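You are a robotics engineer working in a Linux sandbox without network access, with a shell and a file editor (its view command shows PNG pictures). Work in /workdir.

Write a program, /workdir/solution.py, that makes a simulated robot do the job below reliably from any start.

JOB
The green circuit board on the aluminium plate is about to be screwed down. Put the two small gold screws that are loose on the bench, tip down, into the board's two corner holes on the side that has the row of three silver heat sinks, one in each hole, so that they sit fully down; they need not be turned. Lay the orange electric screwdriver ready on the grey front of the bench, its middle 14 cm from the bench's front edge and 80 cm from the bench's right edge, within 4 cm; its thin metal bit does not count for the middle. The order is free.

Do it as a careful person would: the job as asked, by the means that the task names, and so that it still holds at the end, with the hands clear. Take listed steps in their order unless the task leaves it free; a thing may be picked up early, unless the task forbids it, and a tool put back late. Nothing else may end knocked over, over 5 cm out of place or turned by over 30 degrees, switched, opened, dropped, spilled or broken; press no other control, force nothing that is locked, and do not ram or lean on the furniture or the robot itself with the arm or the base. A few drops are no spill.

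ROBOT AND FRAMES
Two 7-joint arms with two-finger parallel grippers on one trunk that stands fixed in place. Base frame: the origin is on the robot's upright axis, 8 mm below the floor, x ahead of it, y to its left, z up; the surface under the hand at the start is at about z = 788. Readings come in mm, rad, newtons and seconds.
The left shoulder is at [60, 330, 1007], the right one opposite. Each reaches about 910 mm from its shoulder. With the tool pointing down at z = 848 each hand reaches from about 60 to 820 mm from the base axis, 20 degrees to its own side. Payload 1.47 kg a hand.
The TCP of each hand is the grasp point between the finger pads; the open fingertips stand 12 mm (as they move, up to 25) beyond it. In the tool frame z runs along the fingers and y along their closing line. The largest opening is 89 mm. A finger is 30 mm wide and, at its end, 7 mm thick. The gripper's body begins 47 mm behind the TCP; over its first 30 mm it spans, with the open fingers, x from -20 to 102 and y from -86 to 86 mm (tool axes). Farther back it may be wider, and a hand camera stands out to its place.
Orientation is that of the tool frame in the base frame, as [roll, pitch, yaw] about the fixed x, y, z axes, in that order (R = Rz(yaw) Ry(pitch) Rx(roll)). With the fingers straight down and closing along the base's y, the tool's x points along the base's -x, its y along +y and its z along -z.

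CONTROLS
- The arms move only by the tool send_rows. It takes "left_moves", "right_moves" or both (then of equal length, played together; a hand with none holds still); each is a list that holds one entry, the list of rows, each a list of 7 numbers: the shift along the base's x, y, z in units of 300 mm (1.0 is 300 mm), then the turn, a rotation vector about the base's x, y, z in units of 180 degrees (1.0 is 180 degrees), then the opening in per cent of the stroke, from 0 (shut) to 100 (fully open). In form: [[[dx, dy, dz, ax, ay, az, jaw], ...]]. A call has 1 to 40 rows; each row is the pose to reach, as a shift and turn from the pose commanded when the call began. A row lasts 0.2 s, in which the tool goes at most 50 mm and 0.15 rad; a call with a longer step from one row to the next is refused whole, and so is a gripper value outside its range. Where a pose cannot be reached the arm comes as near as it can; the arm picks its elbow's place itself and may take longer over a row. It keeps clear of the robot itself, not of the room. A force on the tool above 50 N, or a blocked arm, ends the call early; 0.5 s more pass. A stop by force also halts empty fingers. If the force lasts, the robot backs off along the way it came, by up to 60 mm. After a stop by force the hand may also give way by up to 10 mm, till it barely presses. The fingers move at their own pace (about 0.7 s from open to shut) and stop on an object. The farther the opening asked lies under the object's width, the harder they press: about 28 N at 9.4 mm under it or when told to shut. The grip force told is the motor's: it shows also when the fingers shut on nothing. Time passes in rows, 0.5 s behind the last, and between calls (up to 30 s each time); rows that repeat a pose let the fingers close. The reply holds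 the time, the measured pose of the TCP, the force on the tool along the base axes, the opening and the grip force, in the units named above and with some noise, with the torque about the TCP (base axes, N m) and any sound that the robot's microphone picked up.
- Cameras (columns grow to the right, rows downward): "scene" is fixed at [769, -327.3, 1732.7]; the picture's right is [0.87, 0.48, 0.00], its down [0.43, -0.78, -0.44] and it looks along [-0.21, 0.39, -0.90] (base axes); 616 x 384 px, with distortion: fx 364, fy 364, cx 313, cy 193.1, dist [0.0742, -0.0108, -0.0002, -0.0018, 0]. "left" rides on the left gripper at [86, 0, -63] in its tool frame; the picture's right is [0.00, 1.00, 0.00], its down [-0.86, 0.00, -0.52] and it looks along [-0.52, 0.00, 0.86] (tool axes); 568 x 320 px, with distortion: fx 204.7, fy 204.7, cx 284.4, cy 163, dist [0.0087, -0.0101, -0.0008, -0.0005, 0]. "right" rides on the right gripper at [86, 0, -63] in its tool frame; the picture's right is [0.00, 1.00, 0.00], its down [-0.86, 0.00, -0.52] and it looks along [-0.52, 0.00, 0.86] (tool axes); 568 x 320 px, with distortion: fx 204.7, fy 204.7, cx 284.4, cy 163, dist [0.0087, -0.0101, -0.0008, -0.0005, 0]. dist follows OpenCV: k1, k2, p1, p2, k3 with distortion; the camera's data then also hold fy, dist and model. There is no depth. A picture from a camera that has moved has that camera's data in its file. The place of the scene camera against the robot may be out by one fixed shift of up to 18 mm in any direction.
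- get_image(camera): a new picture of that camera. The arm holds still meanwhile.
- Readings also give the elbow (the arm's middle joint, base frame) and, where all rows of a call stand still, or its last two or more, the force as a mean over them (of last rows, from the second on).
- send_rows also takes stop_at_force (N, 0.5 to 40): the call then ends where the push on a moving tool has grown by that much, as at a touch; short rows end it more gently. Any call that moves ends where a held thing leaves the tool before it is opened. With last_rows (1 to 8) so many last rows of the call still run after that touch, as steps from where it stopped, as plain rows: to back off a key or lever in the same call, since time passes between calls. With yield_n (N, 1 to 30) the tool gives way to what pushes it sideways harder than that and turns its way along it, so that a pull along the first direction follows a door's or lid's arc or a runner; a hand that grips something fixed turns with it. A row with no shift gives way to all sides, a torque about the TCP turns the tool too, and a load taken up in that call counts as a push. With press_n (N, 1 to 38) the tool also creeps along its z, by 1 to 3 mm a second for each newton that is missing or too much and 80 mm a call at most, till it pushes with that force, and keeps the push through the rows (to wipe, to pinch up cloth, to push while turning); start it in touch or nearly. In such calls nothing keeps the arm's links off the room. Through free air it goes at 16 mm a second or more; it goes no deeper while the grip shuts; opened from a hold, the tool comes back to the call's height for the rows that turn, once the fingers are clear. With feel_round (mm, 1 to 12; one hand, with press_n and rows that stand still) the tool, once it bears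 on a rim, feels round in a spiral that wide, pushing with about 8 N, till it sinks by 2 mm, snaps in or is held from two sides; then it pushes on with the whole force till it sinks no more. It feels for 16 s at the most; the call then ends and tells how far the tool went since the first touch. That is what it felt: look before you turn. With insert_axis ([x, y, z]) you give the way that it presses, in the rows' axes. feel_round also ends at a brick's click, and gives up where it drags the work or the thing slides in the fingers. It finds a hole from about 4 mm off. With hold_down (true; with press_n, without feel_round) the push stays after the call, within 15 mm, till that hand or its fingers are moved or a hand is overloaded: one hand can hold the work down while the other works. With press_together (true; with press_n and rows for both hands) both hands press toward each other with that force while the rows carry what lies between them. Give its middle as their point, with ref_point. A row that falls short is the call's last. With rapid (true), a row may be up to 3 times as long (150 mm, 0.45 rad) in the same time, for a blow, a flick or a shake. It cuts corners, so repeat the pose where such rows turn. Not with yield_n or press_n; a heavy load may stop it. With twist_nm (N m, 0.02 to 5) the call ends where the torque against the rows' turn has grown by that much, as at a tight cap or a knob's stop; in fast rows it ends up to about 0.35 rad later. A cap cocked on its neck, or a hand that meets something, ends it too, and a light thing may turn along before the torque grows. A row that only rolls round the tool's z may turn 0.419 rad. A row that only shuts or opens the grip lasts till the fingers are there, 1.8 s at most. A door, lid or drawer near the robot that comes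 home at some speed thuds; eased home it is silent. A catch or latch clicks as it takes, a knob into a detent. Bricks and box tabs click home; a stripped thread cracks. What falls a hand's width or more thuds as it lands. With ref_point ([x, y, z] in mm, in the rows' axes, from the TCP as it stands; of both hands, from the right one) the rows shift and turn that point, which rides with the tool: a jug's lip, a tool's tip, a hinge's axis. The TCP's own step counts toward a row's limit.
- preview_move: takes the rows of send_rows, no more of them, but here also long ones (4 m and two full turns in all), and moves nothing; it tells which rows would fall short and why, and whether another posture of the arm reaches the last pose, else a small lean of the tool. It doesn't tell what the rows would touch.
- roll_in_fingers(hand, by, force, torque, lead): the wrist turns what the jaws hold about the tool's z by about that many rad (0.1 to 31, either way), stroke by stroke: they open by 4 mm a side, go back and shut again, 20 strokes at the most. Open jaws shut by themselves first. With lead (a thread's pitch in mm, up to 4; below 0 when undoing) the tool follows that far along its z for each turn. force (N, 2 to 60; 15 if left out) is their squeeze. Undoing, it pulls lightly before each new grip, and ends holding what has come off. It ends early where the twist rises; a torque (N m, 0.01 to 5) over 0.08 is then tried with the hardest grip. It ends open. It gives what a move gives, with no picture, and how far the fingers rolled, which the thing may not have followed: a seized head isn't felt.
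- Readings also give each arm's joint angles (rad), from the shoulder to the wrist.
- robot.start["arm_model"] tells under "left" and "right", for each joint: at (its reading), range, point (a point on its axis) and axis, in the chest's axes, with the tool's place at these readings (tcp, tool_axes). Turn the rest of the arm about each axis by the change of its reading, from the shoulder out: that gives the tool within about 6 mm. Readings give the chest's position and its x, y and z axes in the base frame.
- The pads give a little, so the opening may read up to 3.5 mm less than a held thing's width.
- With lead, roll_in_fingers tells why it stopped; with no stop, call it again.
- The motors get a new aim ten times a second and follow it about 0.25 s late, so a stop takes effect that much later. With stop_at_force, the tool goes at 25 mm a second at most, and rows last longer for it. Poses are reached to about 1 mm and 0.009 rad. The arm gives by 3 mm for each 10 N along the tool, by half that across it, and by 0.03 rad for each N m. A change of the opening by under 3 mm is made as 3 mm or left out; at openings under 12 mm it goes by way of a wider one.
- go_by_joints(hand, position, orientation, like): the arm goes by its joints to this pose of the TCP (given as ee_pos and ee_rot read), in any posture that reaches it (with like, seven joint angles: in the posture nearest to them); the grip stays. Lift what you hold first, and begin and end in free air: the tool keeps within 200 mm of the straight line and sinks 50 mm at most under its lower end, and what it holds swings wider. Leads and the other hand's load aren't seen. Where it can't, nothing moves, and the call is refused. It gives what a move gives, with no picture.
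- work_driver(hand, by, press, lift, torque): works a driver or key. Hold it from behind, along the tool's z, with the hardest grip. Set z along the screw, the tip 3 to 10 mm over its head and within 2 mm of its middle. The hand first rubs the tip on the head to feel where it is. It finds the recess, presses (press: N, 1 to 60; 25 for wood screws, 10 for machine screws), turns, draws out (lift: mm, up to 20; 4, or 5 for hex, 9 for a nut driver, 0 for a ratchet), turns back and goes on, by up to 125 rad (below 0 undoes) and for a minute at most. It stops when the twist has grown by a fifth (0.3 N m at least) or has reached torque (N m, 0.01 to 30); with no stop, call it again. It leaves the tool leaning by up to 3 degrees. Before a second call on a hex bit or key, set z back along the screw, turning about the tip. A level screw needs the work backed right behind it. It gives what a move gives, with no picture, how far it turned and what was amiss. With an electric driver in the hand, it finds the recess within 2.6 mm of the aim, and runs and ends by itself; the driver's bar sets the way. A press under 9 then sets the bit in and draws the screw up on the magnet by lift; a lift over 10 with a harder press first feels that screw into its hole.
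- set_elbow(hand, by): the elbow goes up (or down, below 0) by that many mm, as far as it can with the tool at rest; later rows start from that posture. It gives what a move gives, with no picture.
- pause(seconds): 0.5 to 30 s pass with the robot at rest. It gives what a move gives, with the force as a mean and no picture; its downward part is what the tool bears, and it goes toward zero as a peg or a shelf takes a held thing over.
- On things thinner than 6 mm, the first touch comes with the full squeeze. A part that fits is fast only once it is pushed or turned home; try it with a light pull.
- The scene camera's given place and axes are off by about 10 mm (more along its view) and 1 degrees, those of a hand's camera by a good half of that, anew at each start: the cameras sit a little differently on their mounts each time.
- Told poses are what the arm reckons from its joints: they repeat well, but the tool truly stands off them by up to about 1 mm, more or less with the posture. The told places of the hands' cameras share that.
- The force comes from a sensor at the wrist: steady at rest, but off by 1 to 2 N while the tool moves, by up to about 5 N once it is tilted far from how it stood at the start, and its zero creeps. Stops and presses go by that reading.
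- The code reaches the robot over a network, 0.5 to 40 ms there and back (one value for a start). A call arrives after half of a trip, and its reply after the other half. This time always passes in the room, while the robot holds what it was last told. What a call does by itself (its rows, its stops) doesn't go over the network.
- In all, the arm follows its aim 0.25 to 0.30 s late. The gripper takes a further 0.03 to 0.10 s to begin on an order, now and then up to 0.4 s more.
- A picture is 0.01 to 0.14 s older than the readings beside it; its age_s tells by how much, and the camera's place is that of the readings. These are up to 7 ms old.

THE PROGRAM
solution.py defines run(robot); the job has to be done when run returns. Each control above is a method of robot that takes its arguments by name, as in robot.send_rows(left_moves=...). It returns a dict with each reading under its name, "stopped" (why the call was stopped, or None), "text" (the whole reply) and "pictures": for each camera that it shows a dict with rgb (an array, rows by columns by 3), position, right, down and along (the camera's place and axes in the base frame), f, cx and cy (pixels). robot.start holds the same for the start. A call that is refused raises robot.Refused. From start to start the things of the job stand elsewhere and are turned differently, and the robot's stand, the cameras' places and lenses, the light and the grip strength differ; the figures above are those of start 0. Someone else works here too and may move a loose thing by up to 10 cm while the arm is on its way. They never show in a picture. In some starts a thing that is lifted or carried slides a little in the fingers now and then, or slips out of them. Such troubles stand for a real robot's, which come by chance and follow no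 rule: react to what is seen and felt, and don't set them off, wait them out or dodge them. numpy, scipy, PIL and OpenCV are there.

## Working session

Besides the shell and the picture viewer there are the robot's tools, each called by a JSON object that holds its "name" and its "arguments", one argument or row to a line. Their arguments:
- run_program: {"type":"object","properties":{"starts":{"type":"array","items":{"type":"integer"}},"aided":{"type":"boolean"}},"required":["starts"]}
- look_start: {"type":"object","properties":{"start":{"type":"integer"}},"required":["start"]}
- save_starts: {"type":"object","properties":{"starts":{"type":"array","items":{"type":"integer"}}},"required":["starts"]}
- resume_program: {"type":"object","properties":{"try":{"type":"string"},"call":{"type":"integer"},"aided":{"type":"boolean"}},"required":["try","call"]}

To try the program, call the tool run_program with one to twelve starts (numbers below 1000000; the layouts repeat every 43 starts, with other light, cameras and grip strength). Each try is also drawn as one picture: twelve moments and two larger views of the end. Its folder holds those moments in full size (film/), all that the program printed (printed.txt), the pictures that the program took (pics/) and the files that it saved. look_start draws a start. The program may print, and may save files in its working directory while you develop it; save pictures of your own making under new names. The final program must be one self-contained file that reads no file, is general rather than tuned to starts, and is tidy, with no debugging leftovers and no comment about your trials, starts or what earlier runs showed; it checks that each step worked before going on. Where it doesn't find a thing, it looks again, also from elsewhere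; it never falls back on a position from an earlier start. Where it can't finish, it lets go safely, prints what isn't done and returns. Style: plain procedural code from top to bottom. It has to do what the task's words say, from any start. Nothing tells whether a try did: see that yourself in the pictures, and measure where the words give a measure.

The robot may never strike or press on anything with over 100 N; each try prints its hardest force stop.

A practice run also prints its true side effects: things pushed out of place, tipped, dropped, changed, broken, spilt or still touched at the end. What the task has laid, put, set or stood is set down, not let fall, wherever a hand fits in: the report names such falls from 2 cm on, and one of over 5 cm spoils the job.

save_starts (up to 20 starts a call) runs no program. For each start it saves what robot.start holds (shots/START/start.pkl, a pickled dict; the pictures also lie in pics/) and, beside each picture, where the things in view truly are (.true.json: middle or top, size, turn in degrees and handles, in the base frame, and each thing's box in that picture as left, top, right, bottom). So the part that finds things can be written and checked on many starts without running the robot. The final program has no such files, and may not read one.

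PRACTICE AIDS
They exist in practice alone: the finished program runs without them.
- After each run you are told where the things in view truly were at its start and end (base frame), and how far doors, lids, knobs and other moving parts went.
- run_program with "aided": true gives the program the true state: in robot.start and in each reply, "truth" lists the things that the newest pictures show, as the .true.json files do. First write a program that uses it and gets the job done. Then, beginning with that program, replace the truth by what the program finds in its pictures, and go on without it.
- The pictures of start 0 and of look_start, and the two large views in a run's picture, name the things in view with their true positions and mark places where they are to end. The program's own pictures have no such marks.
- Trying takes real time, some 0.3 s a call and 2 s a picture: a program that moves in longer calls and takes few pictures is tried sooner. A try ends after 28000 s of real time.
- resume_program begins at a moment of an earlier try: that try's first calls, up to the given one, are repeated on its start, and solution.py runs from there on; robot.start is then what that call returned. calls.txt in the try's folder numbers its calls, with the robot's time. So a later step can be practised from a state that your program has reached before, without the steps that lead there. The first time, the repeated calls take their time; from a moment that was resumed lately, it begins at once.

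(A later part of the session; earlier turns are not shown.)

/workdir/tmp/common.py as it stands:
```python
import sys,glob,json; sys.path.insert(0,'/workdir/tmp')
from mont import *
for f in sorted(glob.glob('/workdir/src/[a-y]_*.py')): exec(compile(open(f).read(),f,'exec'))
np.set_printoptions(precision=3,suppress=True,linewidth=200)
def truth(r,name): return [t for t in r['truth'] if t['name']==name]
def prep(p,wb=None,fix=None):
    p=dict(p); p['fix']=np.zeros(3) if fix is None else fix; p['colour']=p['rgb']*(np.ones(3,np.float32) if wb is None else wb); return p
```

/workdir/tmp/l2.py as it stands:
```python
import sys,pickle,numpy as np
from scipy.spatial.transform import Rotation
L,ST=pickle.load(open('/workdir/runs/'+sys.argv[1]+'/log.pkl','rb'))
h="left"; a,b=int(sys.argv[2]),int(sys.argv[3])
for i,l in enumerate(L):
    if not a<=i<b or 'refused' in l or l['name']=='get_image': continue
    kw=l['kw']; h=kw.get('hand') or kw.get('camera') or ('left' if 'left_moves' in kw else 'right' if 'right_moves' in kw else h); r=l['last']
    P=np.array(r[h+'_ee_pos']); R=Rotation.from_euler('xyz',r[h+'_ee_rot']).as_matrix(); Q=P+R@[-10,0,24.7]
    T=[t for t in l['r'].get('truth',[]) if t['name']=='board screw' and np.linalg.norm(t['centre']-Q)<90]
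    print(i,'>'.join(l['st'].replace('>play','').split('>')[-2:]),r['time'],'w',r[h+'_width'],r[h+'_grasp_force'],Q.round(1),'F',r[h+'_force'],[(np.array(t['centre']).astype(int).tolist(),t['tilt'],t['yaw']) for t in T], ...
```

{"name": "run_program", "arguments": {
  "starts": [56,87,88,91,92,96,99,100,131,135,139,143],
  "aided": true
}}

```text
start 56: the program ran to its end; ended at 371 s after 271 calls; force stops 0; side effects: none; picture: runs/028_start56/film.png
truly, at the start (base frame, mm): board screw middle [466.0, 224.0, 770.0], turned -85.0 degrees; near left screw hole top [665.0, 149.0, 781.0], turned -85.0 degrees; board screw middle [481.0, 55.0, 770.0], turned -85.0 degrees; near right screw hole top [689.0, -16.0, 781.0], turned -85.0 degrees; electric screwdriver middle [648.0, -283.0, 794.0], turned -114.0 degrees; grey bench front top [429.0, 191.0, 772.0], turned -85.0 degrees; direction switch middle [647.0, -278.0, 818.0], slid to 0.0 (shut 0.0, open 9.0); torque ring middle [686.0, -190.0, 794.0], turned to -0.0 degrees (shut -60.0, open 60.0); screwdriver trigger middle [687.0, -250.0, 794.0], turned to -0.0 degrees (shut 0.0, open 6.0); screwdriver bit middle [703.0, -152.0, 794.0], turned to -0.0 degrees (shut 0.0, open 360.0); air screwdriver bit middle [774.0, -149.0, 780.0], turned to 0.0 degrees (shut 0.0, open 360.0); bright blue parts bin middle [592.0, 451.0, 795.0], turned -87.0 degrees; aluminium chassis plate middle [771.0, 55.0, 819.0], turned -82.0 degrees; dark blue parts bin middle [667.0, 451.0, 792.0], turned -86.0 degrees; power board middle [749.0, 76.0, 811.0], turned -82.0 degrees
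truly, at the end (base frame, mm): board screw middle [665.0, 149.0, 780.0], turned -102.0 degrees; near left screw hole top [665.0, 149.0, 781.0], turned -85.0 degrees; board screw middle [689.0, -17.0, 780.0], turned -83.0 degrees; near right screw hole top [689.0, -16.0, 781.0], turned -85.0 degrees; electric screwdriver middle [462.0, -75.0, 794.0], turned -85.0 degrees; grey bench front top [429.0, 191.0, 772.0], turned -85.0 degrees; bright blue parts bin middle [592.0, 451.0, 795.0], turned -87.0 degrees; dark blue parts bin middle [667.0, 451.0, 792.0], turned -86.0 degrees
truly, parts that move: direction switch slides from 0 (shut) to 9 (open) mm: 0 at the start, 0 to 0 on the way, 0 at the end; torque ring turns from -60 (shut) to 60 (open) degrees: -0 at the start, -0 to -0 on the way, 0 at the end; screwdriver trigger turns from 0 (shut) to 6 (open) degrees: -0 at the start, -0 to -0 on the way, -0 at the end; screwdriver bit turns from 0 (shut) to 360 (open) degrees: -0 at the start, -0 to -0 on the way, -0 at the end; air screwdriver bit turns from 0 (shut) to 360 (open) degrees: 0 at the start, 0 to 0 on the way, 0 at the end; air screwdriver lever turns from 0 (shut) to 6 (open) degrees: -0 at the start, -0 to -0 on the way, -0 at the end

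start 87: the program ran to its end; ended at 305 s after 239 calls; force stops 0; side effects: none; picture: runs/028_start87/film.png
truly, at the start (base frame, mm): near left screw hole top [643.0, -4.0, 797.0], turned -97.0 degrees; near right screw hole top [632.0, -171.0, 797.0], turned -97.0 degrees; electric screwdriver middle [503.0, -321.0, 809.0], turned -87.0 degrees; grey bench front top [419.0, 84.0, 787.0], turned -97.0 degrees; direction switch middle [500.0, -317.0, 833.0], slid to 0.0 (shut 0.0, open 9.0); torque ring middle [494.0, -220.0, 809.0], turned to -0.0 degrees (shut -60.0, open 60.0); screwdriver trigger middle [523.0, -273.0, 809.0], turned to -0.0 degrees (shut 0.0, open 6.0); screwdriver bit middle [492.0, -179.0, 809.0], turned to -0.0 degrees (shut 0.0, open 360.0); air screwdriver bit middle [689.0, -318.0, 796.0], turned to 0.0 degrees (shut 0.0, open 360.0); aluminium chassis plate middle [727.0, -118.0, 835.0], turned -94.0 degrees; power board middle [710.0, -92.0, 827.0], turned -94.0 degrees; thermistor wire middle [774.0, -206.0, 843.0]; sensor lead middle [768.0, -287.0, 803.0]; sensor lead middle [769.0, -283.0, 803.0]; coiled air hose middle [824.0, -438.0, 1047.0]; small panel lug middle [753.0, -418.0, 790.0], turned -177.0 degrees
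truly, at the end (base frame, mm): board screw middle [642.0, -5.0, 796.0], turned -98.0 degrees; near left screw hole top [643.0, -4.0, 797.0], turned -97.0 degrees; board screw middle [632.0, -171.0, 796.0], turned -98.0 degrees; near right screw hole top [632.0, -171.0, 797.0], turned -97.0 degrees; electric screwdriver middle [403.0, -181.0, 809.0], turned -97.0 degrees; grey bench front top [419.0, 84.0, 787.0], turned -97.0 degrees; direction switch middle [400.0, -177.0, 833.0], slid to 0.0 (shut 0.0, open 9.0); screwdriver trigger middle [430.0, -137.0, 809.0], turned to -0.0 degrees (shut 0.0, open 6.0); bright blue parts bin middle [632.0, 306.0, 810.0], turned -99.0 degrees
truly, parts that move: direction switch slides from 0 (shut) to 9 (open) mm: 0 at the start, 0 to 0 on the way, 0 at the end; torque ring turns from -60 (shut) to 60 (open) degrees: -0 at the start, -0 to -0 on the way, 0 at the end; screwdriver trigger turns from 0 (shut) to 6 (open) degrees: -0 at the start, -0 to -0 on the way, -0 at the end; screwdriver bit turns from 0 (shut) to 360 (open) degrees: -0 at the start, -0 to -0 on the way, 0 at the end; air screwdriver bit turns from 0 (shut) to 360 (open) degrees: 0 at the start, 0 to 0 on the way, 0 at the end; air screwdriver lever turns from 0 (shut) to 6 (open) degrees: -0 at the start, -0 to -0 on the way, -0 at the end

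start 88: the program ran to its end; ended at 363 s after 278 calls; force stops 0; side effects: none; picture: runs/028_start88/film.png
truly, at the start (base frame, mm): near left screw hole top [593.0, 47.0, 782.0], turned -93.0 degrees; near right screw hole top [592.0, -120.0, 782.0], turned -93.0 degrees; electric screwdriver middle [482.0, -292.0, 794.0], turned -94.0 degrees; grey bench front top [365.0, 123.0, 773.0], turned -93.0 degrees; direction switch middle [479.0, -288.0, 819.0], slid to 0.0 (shut 0.0, open 9.0); screwdriver trigger middle [507.0, -247.0, 794.0], turned to -0.0 degrees (shut 0.0, open 6.0); torque ring middle [486.0, -191.0, 794.0], turned to -0.0 degrees (shut -60.0, open 60.0); screwdriver bit middle [489.0, -150.0, 794.0], turned to -0.0 degrees (shut 0.0, open 360.0); air screwdriver bit middle [657.0, -264.0, 781.0], turned to 0.0 degrees (shut 0.0, open 360.0); coiled air hose middle [799.0, -376.0, 1032.0]; sensor lead middle [735.0, -228.0, 788.0]; sensor lead middle [735.0, -225.0, 788.0]; thermistor wire middle [736.0, -147.0, 828.0]; small panel lug middle [727.0, -360.0, 775.0], turned -174.0 degrees; aluminium chassis plate middle [684.0, -62.0, 820.0], turned -90.0 degrees; air screwdriver middle [756.0, -266.0, 781.0], turned -1.0 degrees
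truly, at the end (base frame, mm): board screw middle [594.0, 47.0, 781.0], turned -98.0 degrees; near left screw hole top [593.0, 47.0, 782.0], turned -93.0 degrees; board screw middle [592.0, -120.0, 781.0], turned -113.0 degrees; near right screw hole top [592.0, -120.0, 782.0], turned -93.0 degrees; electric screwdriver middle [363.0, -147.0, 794.0], turned -94.0 degrees; grey bench front top [365.0, 123.0, 773.0], turned -93.0 degrees; bright blue parts bin middle [565.0, 356.0, 795.0], turned -95.0 degrees; white screw pot middle [604.0, 589.0, 789.0], turned -93.0 degrees; dark blue parts bin middle [640.0, 345.0, 792.0], turned -95.0 degrees; screwdriver trigger middle [388.0, -102.0, 794.0], turned to -0.0 degrees (shut 0.0, open 6.0); screwdriver cord middle [587.0, -675.0, 778.0]; lid middle [595.0, 685.0, 777.0], turned -93.0 degrees
truly, parts that move: direction switch slides from 0 (shut) to 9 (open) mm: 0 at the start, 0 to 0 on the way, 0 at the end; screwdriver trigger turns from 0 (shut) to 6 (open) degrees: -0 at the start, -0 to -0 on the way, -0 at the end; torque ring turns from -60 (shut) to 60 (open) degrees: -0 at the start, -0 to -0 on the way, -0 at the end; screwdriver bit turns from 0 (shut) to 360 (open) degrees: -0 at the start, -0 to -0 on the way, -0 at the end; air screwdriver bit turns from 0 (shut) to 360 (open) degrees: 0 at the start, 0 to 0 on the way, 0 at the end

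start 91: the program ran to its end; ended at 486 s after 336 calls; force stops 0; side effects: none; picture: runs/028_start91/film.png
truly, at the start (base frame, mm): near left screw hole top [639.0, 126.0, 784.0], turned -94.0 degrees; near right screw hole top [636.0, -41.0, 784.0], turned -94.0 degrees; electric screwdriver middle [577.0, -267.0, 797.0], turned -153.0 degrees; grey bench front top [412.0, 204.0, 775.0], turned -94.0 degrees; direction switch middle [579.0, -263.0, 821.0], slid to 0.0 (shut 0.0, open 9.0); screwdriver trigger middle [628.0, -265.0, 797.0], turned to -0.0 degrees (shut 0.0, open 6.0); power board middle [710.0, 41.0, 814.0], turned -91.0 degrees; torque ring middle [665.0, -219.0, 797.0], turned to 0.0 degrees (shut -60.0, open 60.0); screwdriver bit middle [702.0, -200.0, 797.0], turned to -0.0 degrees (shut 0.0, open 360.0); air screwdriver bit middle [700.0, -186.0, 783.0], turned to 0.0 degrees (shut 0.0, open 360.0); aluminium chassis plate middle [728.0, 16.0, 822.0], turned -91.0 degrees; bright blue parts bin middle [614.0, 435.0, 798.0], turned -96.0 degrees; dark blue parts bin middle [688.0, 424.0, 795.0], turned -96.0 degrees; coiled air hose middle [840.0, -299.0, 1034.0]; thermistor wire middle [779.0, -69.0, 830.0]
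truly, at the end (base frame, mm): board screw middle [639.0, 126.0, 783.0], turned -118.0 degrees; near left screw hole top [639.0, 126.0, 784.0], turned -94.0 degrees; board screw middle [636.0, -41.0, 783.0], turned -145.0 degrees; near right screw hole top [636.0, -41.0, 784.0], turned -94.0 degrees; electric screwdriver middle [409.0, -62.0, 797.0], turned -94.0 degrees; grey bench front top [412.0, 204.0, 775.0], turned -94.0 degrees; bright blue parts bin middle [614.0, 435.0, 798.0], turned -96.0 degrees; screwdriver cord middle [629.0, -592.0, 780.0]; dark blue parts bin middle [688.0, 424.0, 795.0], turned -96.0 degrees
truly, parts that move: direction switch slides from 0 (shut) to 9 (open) mm: 0 at the start, 0 to 0 on the way, 0 at the end; screwdriver trigger turns from 0 (shut) to 6 (open) degrees: -0 at the start, -0 to -0 on the way, -0 at the end; torque ring turns from -60 (shut) to 60 (open) degrees: 0 at the start, 0 to 0 on the way, 0 at the end; screwdriver bit turns from 0 (shut) to 360 (open) degrees: -0 at the start, -0 to -0 on the way, -0 at the end; air screwdriver bit turns from 0 (shut) to 360 (open) degrees: 0 at the start, 0 to 0 on the way, 0 at the end; air screwdriver lever turns from 0 (shut) to 6 (open) degrees: -0 at the start, -0 to -0 on the way, -0 at the end

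start 92: the program ran to its end; ended at 310 s after 230 calls; force stops 0; side effects: none; picture: runs/028_start92/film.png
truly, at the start (base frame, mm): board screw middle [421.0, 202.0, 772.0], turned -86.0 degrees; near left screw hole top [620.0, 124.0, 783.0], turned -86.0 degrees; board screw middle [434.0, 33.0, 772.0], turned -86.0 degrees; near right screw hole top [641.0, -41.0, 783.0], turned -86.0 degrees; electric screwdriver middle [586.0, -236.0, 795.0], turned -168.0 degrees; grey bench front top [384.0, 169.0, 773.0], turned -86.0 degrees; bright blue parts bin middle [551.0, 427.0, 796.0], turned -88.0 degrees; power board middle [702.0, 51.0, 813.0], turned -83.0 degrees; dark blue parts bin middle [626.0, 426.0, 793.0], turned -87.0 degrees; direction switch middle [589.0, -232.0, 820.0], slid to 0.0 (shut 0.0, open 9.0); dark green screw box middle [710.0, 408.0, 799.0], turned -87.0 degrees; aluminium chassis plate middle [724.0, 29.0, 821.0], turned -83.0 degrees; screwdriver trigger middle [636.0, -248.0, 795.0], turned to -0.0 degrees (shut 0.0, open 6.0); thermistor wire middle [787.0, -49.0, 829.0]
truly, at the end (base frame, mm): board screw middle [620.0, 125.0, 782.0], turned -96.0 degrees; near left screw hole top [620.0, 124.0, 783.0], turned -86.0 degrees; board screw middle [641.0, -41.0, 782.0], turned -109.0 degrees; near right screw hole top [641.0, -41.0, 783.0], turned -86.0 degrees; electric screwdriver middle [418.0, -101.0, 795.0], turned -87.0 degrees; grey bench front top [384.0, 169.0, 773.0], turned -86.0 degrees; bright blue parts bin middle [551.0, 427.0, 796.0], turned -88.0 degrees; dark blue parts bin middle [626.0, 426.0, 793.0], turned -87.0 degrees; white screw pot middle [558.0, 664.0, 790.0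], turned -86.0 degrees
truly, parts that move: direction switch slides from 0 (shut) to 9 (open) mm: 0 at the start, 0 to 0 on the way, 0 at the end; screwdriver trigger turns from 0 (shut) to 6 (open) degrees: -0 at the start, -0 to -0 on the way, -0 at the end; torque ring turns from -60 (shut) to 60 (open) degrees: 0 at the start, 0 to 0 on the way, 0 at the end; air screwdriver bit turns from 0 (shut) to 360 (open) degrees: 0 at the start, 0 to 0 on the way, 0 at the end; screwdriver bit turns from 0 (shut) to 360 (open) degrees: -0 at the start, -0 to -0 on the way, -0 at the end; air screwdriver lever turns from 0 (shut) to 6 (open) degrees: -0 at the start, -0 to -0 on the way, -0 at the end

start 96: the program ran to its end; ended at 354 s after 264 calls; force stops 0; side effects: none; picture: runs/028_start96/film.png
truly, at the start (base frame, mm): near left screw hole top [698.0, 170.0, 789.0], turned -88.0 degrees; near right screw hole top [712.0, 4.0, 789.0], turned -88.0 degrees; electric screwdriver middle [707.0, -267.0, 801.0], turned -85.0 degrees; grey bench front top [463.0, 224.0, 779.0], turned -88.0 degrees; screwdriver bit middle [692.0, -126.0, 801.0], turned to -0.0 degrees (shut 0.0, open 360.0); torque ring middle [695.0, -167.0, 801.0], turned to -0.0 degrees (shut -60.0, open 60.0)
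truly, at the end (base frame, mm): board screw middle [698.0, 170.0, 788.0], turned -91.0 degrees; near left screw hole top [698.0, 170.0, 789.0], turned -88.0 degrees; board screw middle [713.0, 4.0, 788.0], turned -94.0 degrees; near right screw hole top [712.0, 4.0, 789.0], turned -88.0 degrees; electric screwdriver middle [484.0, -45.0, 801.0], turned -88.0 degrees; grey bench front top [463.0, 224.0, 779.0], turned -88.0 degrees; bright blue parts bin middle [640.0, 475.0, 802.0], turned -90.0 degrees
truly, parts that move: screwdriver bit turns from 0 (shut) to 360 (open) degrees: -0 at the start, -0 to -0 on the way, 0 at the end; torque ring turns from -60 (shut) to 60 (open) degrees: -0 at the start, -0 to -0 on the way, -0 at the end; air screwdriver bit turns from 0 (shut) to 360 (open) degrees: 0 at the start, 0 to 0 on the way, 0 at the end; screwdriver trigger turns from 0 (shut) to 6 (open) degrees: -0 at the start, -0 to -0 on the way, -0 at the end; direction switch slides from 0 (shut) to 9 (open) mm: 0 at the start, 0 to 0 on the way, 0 at the end; air screwdriver lever turns from 0 (shut) to 6 (open) degrees: -0 at the start, -0 to -0 on the way, -0 at the end

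start 99: the program ran to its end; ended at 440 s after 329 calls; force stops 0; side effects: none; picture: runs/028_start99/film.png
truly, at the start (base frame, mm): near left screw hole top [665.0, 149.0, 784.0], turned -85.0 degrees; near right screw hole top [689.0, -16.0, 784.0], turned -85.0 degrees; electric screwdriver middle [648.0, -283.0, 797.0], turned -114.0 degrees; grey bench front top [429.0, 191.0, 775.0], turned -85.0 degrees; direction switch middle [647.0, -278.0, 821.0], slid to 0.0 (shut 0.0, open 9.0); torque ring middle [686.0, -190.0, 797.0], turned to -0.0 degrees (shut -60.0, open 60.0); screwdriver trigger middle [687.0, -250.0, 797.0], turned to -0.0 degrees (shut 0.0, open 6.0); screwdriver bit middle [703.0, -152.0, 797.0], turned to -0.0 degrees (shut 0.0, open 360.0); bright blue parts bin middle [592.0, 451.0, 798.0], turned -87.0 degrees
truly, at the end (base frame, mm): board screw middle [665.0, 150.0, 783.0], turned -15.0 degrees; near left screw hole top [665.0, 149.0, 784.0], turned -85.0 degrees; board screw middle [689.0, -16.0, 783.0], turned -85.0 degrees; near right screw hole top [689.0, -16.0, 784.0], turned -85.0 degrees; electric screwdriver middle [461.0, -77.0, 797.0], turned -85.0 degrees; grey bench front top [429.0, 191.0, 775.0], turned -85.0 degrees; bright blue parts bin middle [592.0, 451.0, 798.0], turned -87.0 degrees; dark blue parts bin middle [667.0, 451.0, 795.0], turned -86.0 degrees
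truly, parts that move: direction switch slides from 0 (shut) to 9 (open) mm: 0 at the start, 0 to 0 on the way, 0 at the end; torque ring turns from -60 (shut) to 60 (open) degrees: -0 at the start, -0 to -0 on the way, -0 at the end; screwdriver trigger turns from 0 (shut) to 6 (open) degrees: -0 at the start, -0 to -0 on the way, -0 at the end; screwdriver bit turns from 0 (shut) to 360 (open) degrees: -0 at the start, -0 to -0 on the way, 0 at the end; air screwdriver bit turns from 0 (shut) to 360 (open) degrees: 0 at the start, 0 to 0 on the way, 0 at the end; air screwdriver lever turns from 0 (shut) to 6 (open) degrees: -0 at the start, -0 to -0 on the way, -0 at the end

start 100: the program ran to its end; ended at 761 s after 585 calls; force stops 0; side effects: none; picture: runs/028_start100/film.png
truly, at the start (base frame, mm): near left screw hole top [656.0, 274.0, 783.0], turned -86.0 degrees; near right screw hole top [675.0, 108.0, 783.0], turned -86.0 degrees; electric screwdriver middle [558.0, -65.0, 796.0], turned -112.0 degrees; grey bench front top [420.0, 322.0, 774.0], turned -86.0 degrees; direction switch middle [557.0, -60.0, 820.0], slid to 0.0 (shut 0.0, open 9.0); screwdriver trigger middle [596.0, -30.0, 796.0], turned to -0.0 degrees (shut 0.0, open 6.0); torque ring middle [593.0, 30.0, 796.0], turned to -0.0 degrees (shut -60.0, open 60.0); screwdriver bit middle [609.0, 68.0, 796.0], turned to -0.0 degrees (shut 0.0, open 360.0); bright blue parts bin middle [590.0, 577.0, 797.0], turned -88.0 degrees; power board middle [738.0, 200.0, 813.0], turned -83.0 degrees; dark blue parts bin middle [665.0, 576.0, 794.0], turned -88.0 degrees
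truly, at the end (base frame, mm): board screw middle [661.0, 234.0, 792.0], turned 33.0 degrees; near left screw hole top [655.0, 274.0, 783.0], turned -86.0 degrees; board screw middle [675.0, 108.0, 782.0], turned -118.0 degrees; near right screw hole top [675.0, 108.0, 783.0], turned -86.0 degrees; electric screwdriver middle [448.0, 51.0, 796.0], turned -87.0 degrees; grey bench front top [420.0, 322.0, 774.0], turned -86.0 degrees; screwdriver bit middle [436.0, 193.0, 796.0], turned to -0.0 degrees (shut 0.0, open 360.0); bright blue parts bin middle [590.0, 577.0, 797.0], turned -88.0 degrees; torque ring middle [438.0, 152.0, 796.0], turned to 0.0 degrees (shut -60.0, open 60.0); dark blue parts bin middle [665.0, 576.0, 794.0], turned -88.0 degrees
truly, parts that move: direction switch slides from 0 (shut) to 9 (open) mm: 0 at the start, 0 to 0 on the way, 0 at the end; screwdriver trigger turns from 0 (shut) to 6 (open) degrees: -0 at the start, -0 to -0 on the way, -0 at the end; torque ring turns from -60 (shut) to 60 (open) degrees: -0 at the start, -0 to -0 on the way, 0 at the end; screwdriver bit turns from 0 (shut) to 360 (open) degrees: -0 at the start, -0 to -0 on the way, -0 at the end; air screwdriver bit turns from 0 (shut) to 360 (open) degrees: 0 at the start, 0 to 0 on the way, 0 at the end
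Not done: the screw for the left corner hole (the screw isn't tip down).

start 131: the program ran to its end; ended at 326 s after 245 calls; force stops 0; side effects: none; picture: runs/028_start131/film.png
truly, at the start (base frame, mm): near left screw hole top [749.0, 137.0, 796.0], turned -93.0 degrees; near right screw hole top [748.0, -30.0, 796.0], turned -93.0 degrees; electric screwdriver middle [638.0, -201.0, 809.0], turned -94.0 degrees; grey bench front top [521.0, 214.0, 787.0], turned -93.0 degrees; direction switch middle [635.0, -197.0, 833.0], slid to 0.0 (shut 0.0, open 9.0); torque ring middle [642.0, -100.0, 809.0], turned to -0.0 degrees (shut -60.0, open 60.0); screwdriver trigger middle [663.0, -156.0, 809.0], turned to -0.0 degrees (shut 0.0, open 6.0); screwdriver bit middle [644.0, -59.0, 809.0], turned to -0.0 degrees (shut 0.0, open 360.0); air screwdriver bit middle [813.0, -174.0, 795.0], turned to 0.0 degrees (shut 0.0, open 360.0)
truly, at the end (base frame, mm): board screw middle [749.0, 138.0, 796.0], turned -99.0 degrees; near left screw hole top [749.0, 137.0, 796.0], turned -93.0 degrees; board screw middle [748.0, -30.0, 796.0], turned -106.0 degrees; near right screw hole top [748.0, -30.0, 796.0], turned -93.0 degrees; electric screwdriver middle [515.0, -59.0, 809.0], turned -93.0 degrees; grey bench front top [521.0, 214.0, 787.0], turned -93.0 degrees
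truly, parts that move: direction switch slides from 0 (shut) to 9 (open) mm: 0 at the start, 0 to 0 on the way, 0 at the end; torque ring turns from -60 (shut) to 60 (open) degrees: -0 at the start, -0 to -0 on the way, 0 at the end; screwdriver trigger turns from 0 (shut) to 6 (open) degrees: -0 at the start, -0 to -0 on the way, -0 at the end; screwdriver bit turns from 0 (shut) to 360 (open) degrees: -0 at the start, -0 to -0 on the way, -0 at the end; air screwdriver bit turns from 0 (shut) to 360 (open) degrees: 0 at the start, 0 to 0 on the way, 0 at the end; air screwdriver lever turns from 0 (shut) to 6 (open) degrees: -0 at the start, -0 to -0 on the way, -0 at the end

start 135: the program ran to its end; ended at 361 s after 265 calls; force stops 0; side effects: none; picture: runs/028_start135/film.png
truly, at the start (base frame, mm): near left screw hole top [620.0, 124.0, 783.0], turned -86.0 degrees; near right screw hole top [641.0, -41.0, 783.0], turned -86.0 degrees; electric screwdriver middle [586.0, -236.0, 796.0], turned -168.0 degrees; grey bench front top [384.0, 169.0, 774.0], turned -86.0 degrees; direction switch middle [589.0, -232.0, 820.0], slid to 0.0 (shut 0.0, open 9.0); screwdriver trigger middle [636.0, -248.0, 796.0], turned to -0.0 degrees (shut 0.0, open 6.0); power board middle [702.0, 50.0, 813.0], turned -83.0 degrees; torque ring middle [684.0, -212.0, 796.0], turned to 0.0 degrees (shut -60.0, open 60.0); bright blue parts bin middle [551.0, 427.0, 797.0], turned -88.0 degrees; screwdriver bit middle [724.0, -204.0, 796.0], turned to -0.0 degrees (shut 0.0, open 360.0); air screwdriver bit middle [725.0, -175.0, 782.0], turned to 0.0 degrees (shut 0.0, open 360.0); aluminium chassis plate middle [724.0, 29.0, 821.0], turned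 -83.0 degrees; dark blue parts bin middle [626.0, 426.0, 794.0], turned -87.0 degrees; thermistor wire middle [787.0, -49.0, 829.0]; dark green screw box middle [710.0, 407.0, 800.0], turned -87.0 degrees
truly, at the end (base frame, mm): board screw middle [620.0, 124.0, 782.0], turned -94.0 degrees; near left screw hole top [620.0, 124.0, 783.0], turned -86.0 degrees; board screw middle [641.0, -41.0, 782.0], turned -101.0 degrees; near right screw hole top [641.0, -41.0, 783.0], turned -86.0 degrees; electric screwdriver middle [414.0, -98.0, 796.0], turned -86.0 degrees; grey bench front top [384.0, 169.0, 774.0], turned -86.0 degrees; bright blue parts bin middle [551.0, 427.0, 797.0], turned -88.0 degrees; dark blue parts bin middle [626.0, 426.0, 794.0], turned -87.0 degrees
truly, parts that move: direction switch slides from 0 (shut) to 9 (open) mm: 0 at the start, 0 to 0 on the way, 0 at the end; screwdriver trigger turns from 0 (shut) to 6 (open) degrees: -0 at the start, -0 to -0 on the way, -0 at the end; torque ring turns from -60 (shut) to 60 (open) degrees: 0 at the start, 0 to 0 on the way, 0 at the end; screwdriver bit turns from 0 (shut) to 360 (open) degrees: -0 at the start, -0 to -0 on the way, -0 at the end; air screwdriver bit turns from 0 (shut) to 360 (open) degrees: 0 at the start, 0 to 0 on the way, 0 at the end; air screwdriver lever turns from 0 (shut) to 6 (open) degrees: -0 at the start, -0 to -0 on the way, -0 at the end

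start 139: the program ran to its end; ended at 374 s after 273 calls; force stops 0; side effects: none; picture: runs/028_start139/film.png
truly, at the start (base frame, mm): near left screw hole top [697.0, 170.0, 790.0], turned -88.0 degrees; near right screw hole top [712.0, 4.0, 790.0], turned -88.0 degrees; electric screwdriver middle [707.0, -267.0, 802.0], turned -85.0 degrees; grey bench front top [463.0, 224.0, 780.0], turned -88.0 degrees; screwdriver bit middle [692.0, -125.0, 802.0], turned to -0.0 degrees (shut 0.0, open 360.0); torque ring middle [695.0, -167.0, 802.0], turned to -0.0 degrees (shut -60.0, open 60.0)
truly, at the end (base frame, mm): board screw middle [698.0, 170.0, 789.0], turned -89.0 degrees; near left screw hole top [697.0, 170.0, 790.0], turned -88.0 degrees; board screw middle [712.0, 4.0, 789.0], turned -90.0 degrees; near right screw hole top [712.0, 4.0, 790.0], turned -88.0 degrees; electric screwdriver middle [480.0, -48.0, 802.0], turned -88.0 degrees; grey bench front top [463.0, 224.0, 780.0], turned -88.0 degrees; bright blue parts bin middle [640.0, 475.0, 803.0], turned -90.0 degrees
truly, parts that move: screwdriver bit turns from 0 (shut) to 360 (open) degrees: -0 at the start, -0 to -0 on the way, -0 at the end; torque ring turns from -60 (shut) to 60 (open) degrees: -0 at the start, -0 to -0 on the way, 0 at the end; air screwdriver bit turns from 0 (shut) to 360 (open) degrees: 0 at the start, 0 to 0 on the way, 0 at the end; screwdriver trigger turns from 0 (shut) to 6 (open) degrees: -0 at the start, -0 to -0 on the way, -0 at the end; direction switch slides from 0 (shut) to 9 (open) mm: 0 at the start, 0 to 0 on the way, 0 at the end; air screwdriver lever turns from 0 (shut) to 6 (open) degrees: -0 at the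 start, -0 to -0 on the way, -0 at the end

start 143: the program ran to its end; ended at 858 s after 658 calls; force stops 0; side effects: none; picture: runs/028_start143/film.png
truly, at the start (base frame, mm): near left screw hole top [656.0, 274.0, 782.0], turned -86.0 degrees; near right screw hole top [675.0, 109.0, 782.0], turned -86.0 degrees; electric screwdriver middle [558.0, -65.0, 795.0], turned -112.0 degrees; grey bench front top [420.0, 322.0, 773.0], turned -86.0 degrees; direction switch middle [557.0, -60.0, 819.0], slid to 0.0 (shut 0.0, open 9.0); screwdriver trigger middle [596.0, -30.0, 795.0], turned to -0.0 degrees (shut 0.0, open 6.0); torque ring middle [593.0, 30.0, 795.0], turned to -0.0 degrees (shut -60.0, open 60.0); screwdriver bit middle [609.0, 68.0, 795.0], turned to -0.0 degrees (shut 0.0, open 360.0); air screwdriver bit middle [758.0, -26.0, 781.0], turned to 0.0 degrees (shut 0.0, open 360.0); aluminium chassis plate middle [759.0, 178.0, 820.0], turned -83.0 degrees; power board middle [737.0, 200.0, 812.0], turned -83.0 degrees
truly, at the end (base frame, mm): board screw middle [656.0, 275.0, 781.0], turned -88.0 degrees; near left screw hole top [656.0, 274.0, 782.0], turned -86.0 degrees; board screw middle [631.0, 75.0, 771.0], turned 116.0 degrees; near right screw hole top [675.0, 109.0, 782.0], turned -86.0 degrees; electric screwdriver middle [451.0, 54.0, 795.0], turned -87.0 degrees; grey bench front top [420.0, 322.0, 773.0], turned -86.0 degrees; screwdriver bit middle [439.0, 196.0, 795.0], turned to 33.1 degrees (shut 0.0, open 360.0); bright blue parts bin middle [590.0, 578.0, 796.0], turned -88.0 degrees; torque ring middle [442.0, 155.0, 795.0], turned to -0.0 degrees (shut -60.0, open 60.0); dark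 blue parts bin middle [665.0, 576.0, 793.0], turned -88.0 degrees
truly, parts that move: direction switch slides from 0 (shut) to 9 (open) mm: 0 at the start, 0 to 0 on the way, 0 at the end; screwdriver trigger turns from 0 (shut) to 6 (open) degrees: -0 at the start, -0 to -0 on the way, -0 at the end; torque ring turns from -60 (shut) to 60 (open) degrees: -0 at the start, -0 to -0 on the way, -0 at the end; screwdriver bit turns from 0 (shut) to 360 (open) degrees: -0 at the start, -0 to 33.1 on the way, 33.1 at the end; air screwdriver bit turns from 0 (shut) to 360 (open) degrees: 0 at the start, 0 to 0 on the way, 0 at the end; air screwdriver lever turns from 0 (shut) to 6 (open) degrees: -0 at the start, -0 to -0 on the way, -0 at the end
Not done: the screw for the right corner hole (the screw isn't where it was seen).
```

```bash
cd /workdir && python3 tmp/sum.py 028
```

```text
56: t=371 [0 0 -1]t0 [0 -1 -1]t0 drv [7 12 0]t0 goal [3 11] slide [0.3,0.2] feel [2.2,2.1] seats 2
87: t=305 [-1 -1 -1]t0 [0 0 -1]t0 drv [12 15 0]t0 goal [10 13] slide [0.1,0.8] feel [2.0,2.3] seats 2
     [208] TROUBLE it found no way there; nothing moved
88: t=363 [1 0 -1]t0 [0 0 -1]t0 drv [12 10 -1]t0 goal [7 9] slide [0.4,1.3] feel [1.7,2.0] seats 2
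91: t=486 [0 0 -1]t0 [0 0 -1]t0 drv [13 14 0]t0 goal [10 11] slide [0.6,0.1] feel [1.9,1.9] seats 2
     [279] TROUBLE the right hand can't reach [ 442. -257.  811.]
92: t=310 [0 1 -1]t0 [0 0 -1]t0 drv [11 8 0]t0 goal [9 6] slide [0.3,0.4] feel [2.2,2.3] seats 2
96: t=354 [0 0 -1]t0 [1 0 -1]t0 drv [9 10 0]t0 goal [5 11] slide [0.2,0.4] feel [2.4,2.2] seats 2
99: t=440 [0 1 -1]t0 [0 0 -1]t0 drv [6 10 0]t0 goal [4 9] slide [0.1,0.0,0.1] feel [2.0,1.8] seats 3
     [99] TROUBLE the screw isn't tip down
100: t=761 [4 -33 9]t180 [0 0 -1]t0 drv [9 8 0]t0 goal [5 6] slide [0.1,0.5] feel [1.8] seats 2
     [98] TROUBLE the screw isn't tip down
     [116] TROUBLE the screw isn't tip down
     [134] TROUBLE the screw isn't tip down
     [152] TROUBLE the screw isn't tip down
     [170] TROUBLE the screw isn't tip down
     [188] TROUBLE the screw isn't tip down
     [206] TROUBLE the screw isn't tip down
     [224] TROUBLE the screw isn't tip down
     [242] TROUBLE the screw isn't tip down
     [412] TROUBLE the screw isn't tip down
     [430] TROUBLE the screw isn't tip down
     [448] TROUBLE the screw isn't tip down
     [466] TROUBLE the screw isn't tip down
     [484] TROUBLE the screw isn't tip down
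     [502] TROUBLE the screw isn't tip down
     [520] TROUBLE the screw isn't tip down
     [538] TROUBLE the screw isn't tip down
     [556] TROUBLE the screw isn't tip down
     [574] TROUBLE the screw isn't tip down
131: t=326 [0 1 0]t0 [0 0 0]t0 drv [8 7 0]t0 goal [3 3] slide [0.1,0.4] feel [1.9,1.7] seats 2
135: t=361 [0 0 -1]t0 [0 0 -1]t0 drv [8 11 0]t0 goal [5 8] slide [0.2,0.7] feel [1.9,2.1] seats 2
139: t=374 [1 0 -1]t0 [0 0 -1]t0 drv [5 8 0]t0 goal [1 5] slide [0.8,0.1] feel [2.1,2.3] seats 2
143: t=858 [0 1 -1]t0 none drv [12 10 0]t0 goal [8 9] slide [0.1,0.8] feel [2.0] seats 2
     [206] TROUBLE the screw isn't tip down
     [224] TROUBLE the screw isn't tip down
     [248] TROUBLE the fingers found no ground beside the screw
     [271] TROUBLE the screw isn't where it was seen
     [289] TROUBLE the screw isn't where it was seen
     [307] TROUBLE the screw isn't where it was seen
     [328] TROUBLE the screw isn't where it was seen
     [352] TROUBLE the screw isn't where it was seen
     [376] TROUBLE the screw isn't where it was seen
     [466] TROUBLE the screw isn't where it was seen
     [492] TROUBLE the screw isn't where it was seen
     [510] TROUBLE the screw isn't where it was seen
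     [534] TROUBLE the screw isn't where it was seen
     [554] TROUBLE the screw isn't where it was seen
     [576] TROUBLE the screw isn't where it was seen
     [596] TROUBLE the screw isn't where it was seen
     [616] TROUBLE the screw isn't where it was seen
     [634] TROUBLE the screw isn't where it was seen
     [655] TROUBLE the screw isn't where it was seen
```

```bash
cd /workdir && python3 tmp/l2.py 028_start100 60 90 | cut -c1-170; echo; python3 tmp/l2.py 028_start143 150 198 | cut -c1-170 | awk '!/set_jaw/ || 1' | tail -36; echo;  python3 tmp/l2.py 028_start99 64 91 | cut -c1-170
```

```text
61 pinch_screw>set_jaw 76.0 w 7.2 24.9 [457.6 353.9 774.2] F [-0.1, 0.2, -0.1] [([458, 354, 773], 1, -87.0)]  
62 rise>move 77.5 w 7.2 24.8 [457.6 354.5 786.9] F [-0.2, 0.1, 0.4] [([458, 355, 785], 1, -87.0)]  
63 rise>move 78.3 w 7.2 24.6 [457.5 353.8 814.3] F [-0.1, 0.1, 0.3] [([458, 354, 813], 1, -87.0)]  
64 fetch_screw>move 80.3 w 7.2 25.1 [546.3 261.6 814.3] F [0.0, 0.2, 0.1] [([547, 262, 813], 1, -87.0)]  
65 fetch_screw>look 81.4 w 7.2 25.0 [545.9 261.7 814.4] F [0.0, 0.2, 0.1] [([547, 262, 813], 1, -87.0)]  
67 stand_screw>move 83.0 w 7.2 24.9 [640.4 268.5 806.4] F [-0.2, 0.2, 0.2] [([641, 269, 805], 1, -87.0)]  
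68 stand_screw>move 84.4 w 7.2 25.1 [654.8 271.1 796.8] F [-0.3, -0.1, 0.4] [([656, 271, 795], 1, -87.0)]  
69 stand_screw>settle 86.2 w 7.2 25.1 [654.8 269.8 796. ] F [-0.2, -0.1, 0.3] [([656, 270, 794], 1, -87.0)]  
70 stand_screw>settle 88.0 w 7.2 25.1 [655.6 270.4 795.2] F [0.2, 0.0, 0.1] [([656, 271, 793], 1, -87.0)]  
71 stand_screw>settle 89.7 w 7.2 24.6 [654.2 270.3 794.2] F [-0.1, 0.2, 0.1] [([655, 271, 792], 1, -87.0)]  
72 stand_screw>settle 91.5 w 7.2 24.5 [655.8 270.3 794.5] F [0.1, 0.1, 0.3] [([657, 271, 793], 1, -87.0)]  
73 stand_screw>settle 93.3 w 7.2 24.9 [654.9 271.  794.5] F [-0.2, 0.0, 0.5] [([656, 271, 793], 1, -87.0)]  
74 stand_screw>settle 95.1 w 7.2 24.9 [655.  269.9 794.5] F [-0.1, 0.1, 0.4] [([656, 270, 793], 1, -87.0)]  
75 stand_screw>settle 96.8 w 7.2 24.8 [655.1 270.4 794.5] F [0.1, 0.0, 0.2] [([656, 271, 793], 1, -87.0)]  
76 touch_down>creep 100.6 w 7.2 25.1 [655.1 270.6 786.3] F [-0.3, 0.0, 0.5] [([656, 271, 784], 1, -87.0)] stopped in row 16 (left hand): the force on the tool changed 
77 seat_screw>set_jaw 102.0 w 13.3 0.1 [655.1 270.6 786.4] F [0.0, 0.1, 0.4] [([656, 271, 784], 0, -87.0)]  
78 seat_screw>move 103.2 w 13.3 0.1 [654.8 270.5 792.7] F [0.2, 0.2, 0.5] [([656, 271, 784], 0, -87.0)]  
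79 seat_screw>set_jaw 104.5 w 6.8 0.0 [654.8 270.5 792.7] F [0.0, 0.2, 0.1] [([656, 271, 784], 0, -87.0)]  
80 seat_screw>creep 108.1 w 6.8 0.1 [655.4 269.8 788.4] F [0.1, 0.1, 0.4] [([656, 270, 784], 0, -87.0)]  
81 seat_screw>creep 111.7 w 6.8 0.4 [654.7 274.3 788.2] F [0.1, 0.1, 0.6] [([655, 275, 784], 3, -88.0)]  
82 seat_screw>creep 113.1 w 7.2 0.6 [654.9 274.3 787.9] F [-0.1, 0.0, 0.6] [([655, 275, 784], 7, -88.0)] stopped in row 4 (left hand): the force on the tool changed  
83 seat_screw>set_jaw 114.5 w 13.3 0.0 [654.9 274.3 787.9] F [0.0, 0.0, 0.6] [([659, 274, 792], 179, 54.0)]  
84 rise>move 116.1 w 13.3 0.2 [654.6 273.9 800.1] F [0.1, 0.2, 0.0] [([659, 274, 792], 179, 54.0)]  
85 tend_hole>move 117.0 w 13.3 0.1 [654.8 274.1 798.5] F [-0.2, -0.1, 0.3] [([659, 274, 792], 179, 54.0)]  
86 tend_hole>look 118.1 w 13.3 0.0 [654.7 273.9 798.1] F [-0.2, -0.2, 0.3] [([659, 274, 792], 179, 54.0)]  
88 pinch_screw>move 119.1 w 13.3 0.0 [658.2 273.7 852.7] F [0.3, -0.2, 0.0] [([659, 274, 792], 179, 54.0)]  
89 pinch_screw>look 120.2 w 13.3 0.1 [658.5 274.  852.5] F [0.1, 0.0, 0.1] [([659, 274, 792], 179, 54.0)]  

160 rise>move 211.7 w 7.2 27.7 [469.2 186.5 812.7] F [0.7, 0.2, 0.3] [([468, 185, 812], 0, -86.0)]  
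161 fetch_screw>move 213.6 w 7.2 27.9 [567.3  97.  813.3] F [-0.3, 0.3, 0.3] [([566, 96, 812], 1, -86.0)]  
162 fetch_screw>look 214.8 w 7.2 27.9 [567.1  97.2 813.6] F [0.0, 0.1, 0.3] [([566, 96, 812], 1, -86.0)]  
164 stand_screw>move 216.3 w 7.2 28.4 [660.4 110.1 805.3] F [0.0, 0.1, 0.1] [([659, 109, 804], 0, -87.0)]  
165 stand_screw>move 217.7 w 7.2 28.0 [675.6 113.3 795.4] F [0.0, 0.4, 0.4] [([674, 112, 794], 0, -87.0)]  
166 stand_screw>settle 219.4 w 7.2 28.0 [675.7 113.5 794.4] F [0.5, 0.2, -0.1] [([674, 112, 793], 0, -87.0)]  
167 stand_screw>settle 221.1 w 7.2 28.3 [675.6 113.6 794.8] F [0.2, 0.2, -0.1] [([674, 113, 793], 0, -87.0)]  
168 stand_screw>settle 222.9 w 7.2 28.3 [675.7 112.3 793.5] F [0.1, 0.2, 0.2] [([674, 112, 792], 0, -87.0)]  
169 stand_screw>settle 224.6 w 7.2 28.2 [675.7 113.6 793.7] F [0.3, 0.1, 0.1] [([674, 113, 792], 0, -87.0)]  
170 stand_screw>settle 226.4 w 7.2 27.5 [675.8 113.1 792.9] F [0.3, 0.2, 0.3] [([675, 112, 791], 0, -87.0)]  
171 touch_down>creep 230.1 w 7.2 28.2 [676.  113.4 784.9] F [0.5, 0.5, 0.4] [([675, 113, 783], 0, -87.0)] stopped in row 16 (left hand): the force on the tool changed 
172 stand_screw>settle 231.8 w 7.2 28.2 [675.7 112.6 786.6] F [0.6, 0.2, 0.1] [([674, 112, 785], 0, -87.0)]  
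173 stand_screw>settle 233.6 w 7.2 28.0 [675.7 112.7 787.8] F [0.4, 0.5, 0.1] [([674, 112, 786], 0, -87.0)]  
174 stand_screw>settle 235.3 w 7.2 28.5 [675.7 112.6 787.9] F [0.7, 0.2, 0.3] [([674, 112, 786], 0, -87.0)]  
175 stand_screw>settle 237.1 w 7.2 27.8 [674.8 112.9 787.8] F [0.1, -0.1, -0.2] [([674, 112, 786], 0, -87.0)]  
176 stand_screw>settle 238.8 w 7.2 27.7 [675.9 113.6 788.3] F [0.3, 0.3, 0.0] [([675, 113, 787], 0, -87.0)]  
177 stand_screw>settle 240.6 w 7.2 27.7 [675.5 112.4 787.6] F [0.4, 0.0, -0.1] [([674, 112, 786], 0, -87.0)]  
178 stand_screw>settle 242.3 w 7.2 27.6 [675.4 113.2 788. ] F [-0.1, 0.2, 0.3] [([674, 112, 786], 0, -87.0)]  
179 stand_screw>settle 244.0 w 7.2 28.0 [675.3 113.2 788.3] F [0.2, 0.0, 0.2] [([674, 112, 787], 0, -87.0)]  
180 touch_down>creep 246.3 w 7.2 28.4 [675.5 113.3 785. ] F [0.2, 0.2, 0.6] [([674, 112, 783], 0, -87.0)] stopped in row 9 (left hand): the force on the tool changed  
181 stand_screw>settle 248.0 w 7.2 27.5 [675.6 112.8 786.6] F [0.1, 0.3, 0.1] [([674, 112, 785], 0, -87.0)]  
182 stand_screw>settle 249.8 w 7.2 28.1 [675.9 113.1 787.5] F [0.1, 0.3, 0.0] [([675, 112, 786], 0, -87.0)]  
183 stand_screw>settle 251.5 w 7.2 28.0 [675.7 113.2 787.9] F [0.1, -0.1, 0.4] [([675, 112, 786], 0, -87.0)]  
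184 touch_down>creep 253.7 w 7.2 27.7 [675.7 113.2 785. ] F [-0.1, 0.4, 0.5] [([675, 112, 783], 0, -87.0)] stopped in row 8 (left hand): the force on the tool changed  
185 seat_screw>set_jaw 255.0 w 13.1 0.1 [675.7 113.1 785.2] F [-0.1, 0.0, 0.6] [([675, 112, 783], 0, -87.0)]  
186 seat_screw>move 256.2 w 13.1 0.1 [675.8 113.2 792.3] F [0.0, -0.1, 0.0] [([675, 112, 783], 0, -87.0)]  
187 seat_screw>set_jaw 257.5 w 6.8 0.1 [675.6 112.5 791.9] F [0.3, 0.1, 0.1] [([675, 112, 783], 0, -87.0)]  
188 seat_screw>creep 261.5 w 6.8 0.3 [674.4 113.6 787. ] F [0.4, 0.1, 0.7] [([674, 113, 783], 0, -87.0)]  
189 seat_screw>creep 265.2 w 6.8 0.0 [675.8 109.2 787.1] F [0.1, 0.1, -0.1] [([675, 108, 783], 22, -93.0)]  
190 seat_screw>creep 267.1 w 6.8 0.0 [676.1 109.8 786. ] F [0.1, 0.7, 0.0] [([675, 107, 783], 23, -93.0)] stopped in row 7 (left hand): the force on the tool changed  
191 seat_screw>set_jaw 268.4 w 12.7 0.1 [675.8 108.9 785.9] F [0.0, 0.0, 0.0] [([635, 57, 776], 80, 161.0)]  
192 rise>move 270.0 w 12.7 0.1 [676.1 108.7 797.9] F [0.3, 0.3, -0.2] [([635, 57, 776], 80, 161.0)]  
193 tend_hole>move 270.7 w 12.7 0.0 [675.3 109.9 797.7] F [-0.1, -0.1, 0.4] [([635, 57, 776], 80, 161.0)]  
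194 tend_hole>look 271.8 w 12.7 0.1 [675.3 109.8 797.7] F [-0.3, -0.2, 0.3] [([635, 57, 776], 80, 161.0)]  
196 pinch_screw>move 272.8 w 12.7 0.1 [634.9  59.1 838.5] F [-0.1, 0.9, 0.0] [([635, 57, 776], 80, 161.0)]  
197 pinch_screw>look 273.9 w 12.7 0.1 [635.7  59.  838.3] F [-0.1, 0.5, -0.1] [([635, 57, 776], 80, 161.0)]  

64 fetch_screw>look 80.3 w 7.1 27.2 [556.1 133.8 815.4] F [0.2, 0.2, 0.2] [([556, 134, 814], 1, -85.0)]  
66 stand_screw>move 81.8 w 7.1 27.9 [650.3 143.  807.7] F [-0.4, 0.2, 0.2] [([651, 143, 806], 1, -85.0)]  
67 stand_screw>move 83.1 w 7.1 28.2 [665.1 145.4 797.5] F [0.1, 0.2, 0.4] [([665, 146, 796], 1, -85.0)]  
68 stand_screw>settle 84.9 w 7.1 28.2 [665.7 144.6 796.8] F [0.0, 0.1, 0.5] [([666, 145, 795], 1, -85.0)]  
69 stand_screw>settle 86.6 w 7.1 28.2 [664.9 145.3 795.5] F [0.1, 0.1, 0.4] [([665, 146, 794], 1, -85.0)]  
70 stand_screw>settle 88.3 w 7.1 28.5 [664.9 145.2 795.8] F [0.1, 0.2, 0.7] [([665, 146, 794], 1, -85.0)]  
71 stand_screw>settle 90.1 w 7.1 27.9 [665.  145.3 795.9] F [0.0, 0.0, 0.1] [([665, 146, 794], 1, -85.0)]  
72 touch_down>creep 94.0 w 7.1 27.5 [665.1 145.1 787. ] F [-0.1, 0.4, 0.5] [([665, 145, 785], 1, -85.0)] stopped in row 17 (left hand): the force on the tool changed 
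73 seat_screw>set_jaw 95.4 w 13.1 0.1 [665.2 145.1 787.2] F [0.3, 0.3, 0.7] [([665, 146, 785], 0, -85.0)]  
74 seat_screw>move 96.5 w 13.1 0.1 [665.6 144.5 794. ] F [-0.5, 0.0, 0.3] [([665, 146, 785], 0, -85.0)]  
75 seat_screw>set_jaw 97.8 w 6.9 0.1 [664.8 145.2 794. ] F [0.3, 0.2, 0.3] [([665, 146, 785], 0, -85.0)]  
76 seat_screw>creep 101.6 w 6.9 0.0 [665.9 145.9 789.5] F [-0.5, 0.1, 0.4] [([665, 146, 785], 0, -86.0)]  
77 seat_screw>creep 104.3 w 6.9 0.1 [664.7 147.8 789.7] F [-0.2, 0.2, 0.3] [([665, 147, 785], 25, -88.0)]  
78 seat_screw>creep 106.9 w 6.9 0.4 [664.9 148.3 786.8] F [0.3, 0.6, 1.1] [([664, 147, 786], 32, -96.0)] stopped in row 10 (left hand): the force on the tool changed 
79 seat_screw>set_jaw 108.2 w 12.9 0.0 [665.  148.4 787.1] F [0.3, 0.6, 1.1] []  THUD
80 rise>move 109.8 w 12.9 0.0 [664.9 148.8 799.2] F [0.1, 0.4, 0.2] []  
81 tend_hole>move 110.5 w 12.9 0.2 [664.5 148.7 799. ] F [0.1, 0.4, 0.0] []  
82 tend_hole>look 111.6 w 12.9 0.0 [664.5 148.7 798.9] F [-0.3, 0.0, 0.3] []  
84 rise>move 112.8 w 12.9 0.1 [665.3 148.  825.2] F [-0.5, 0.1, -0.2] []  
85 swing>move 113.9 w 12.9 0.0 [613.3 149.2 930.1] F [-0.1, 0.3, 0.1] []  
86 find_screw>swing 114.9 w 12.9 0.2 [531.2  96.1 931.6] F [0.1, 0.4, 0.5] []  
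87 find_screw>look 116.0 w 12.9 0.1 [531.6  96.2 931.5] F [0.1, 0.0, 0.0] []  
89 pinch_screw>move 117.2 w 12.9 0.0 [458.4  98.8 840.1] F [0.1, 0.2, 0.1] [([457, 99, 778], 80, -32.0), ([481, 55, 773], 0, -85.0)]  
90 pinch_screw>look 118.3 w 12.9 0.0 [458.6  98.6 840.6] F [-0.2, 0.2, 0.0] [([457, 99, 778], 80, -32.0), ([481, 55, 773], 0, -85.0)]  
```

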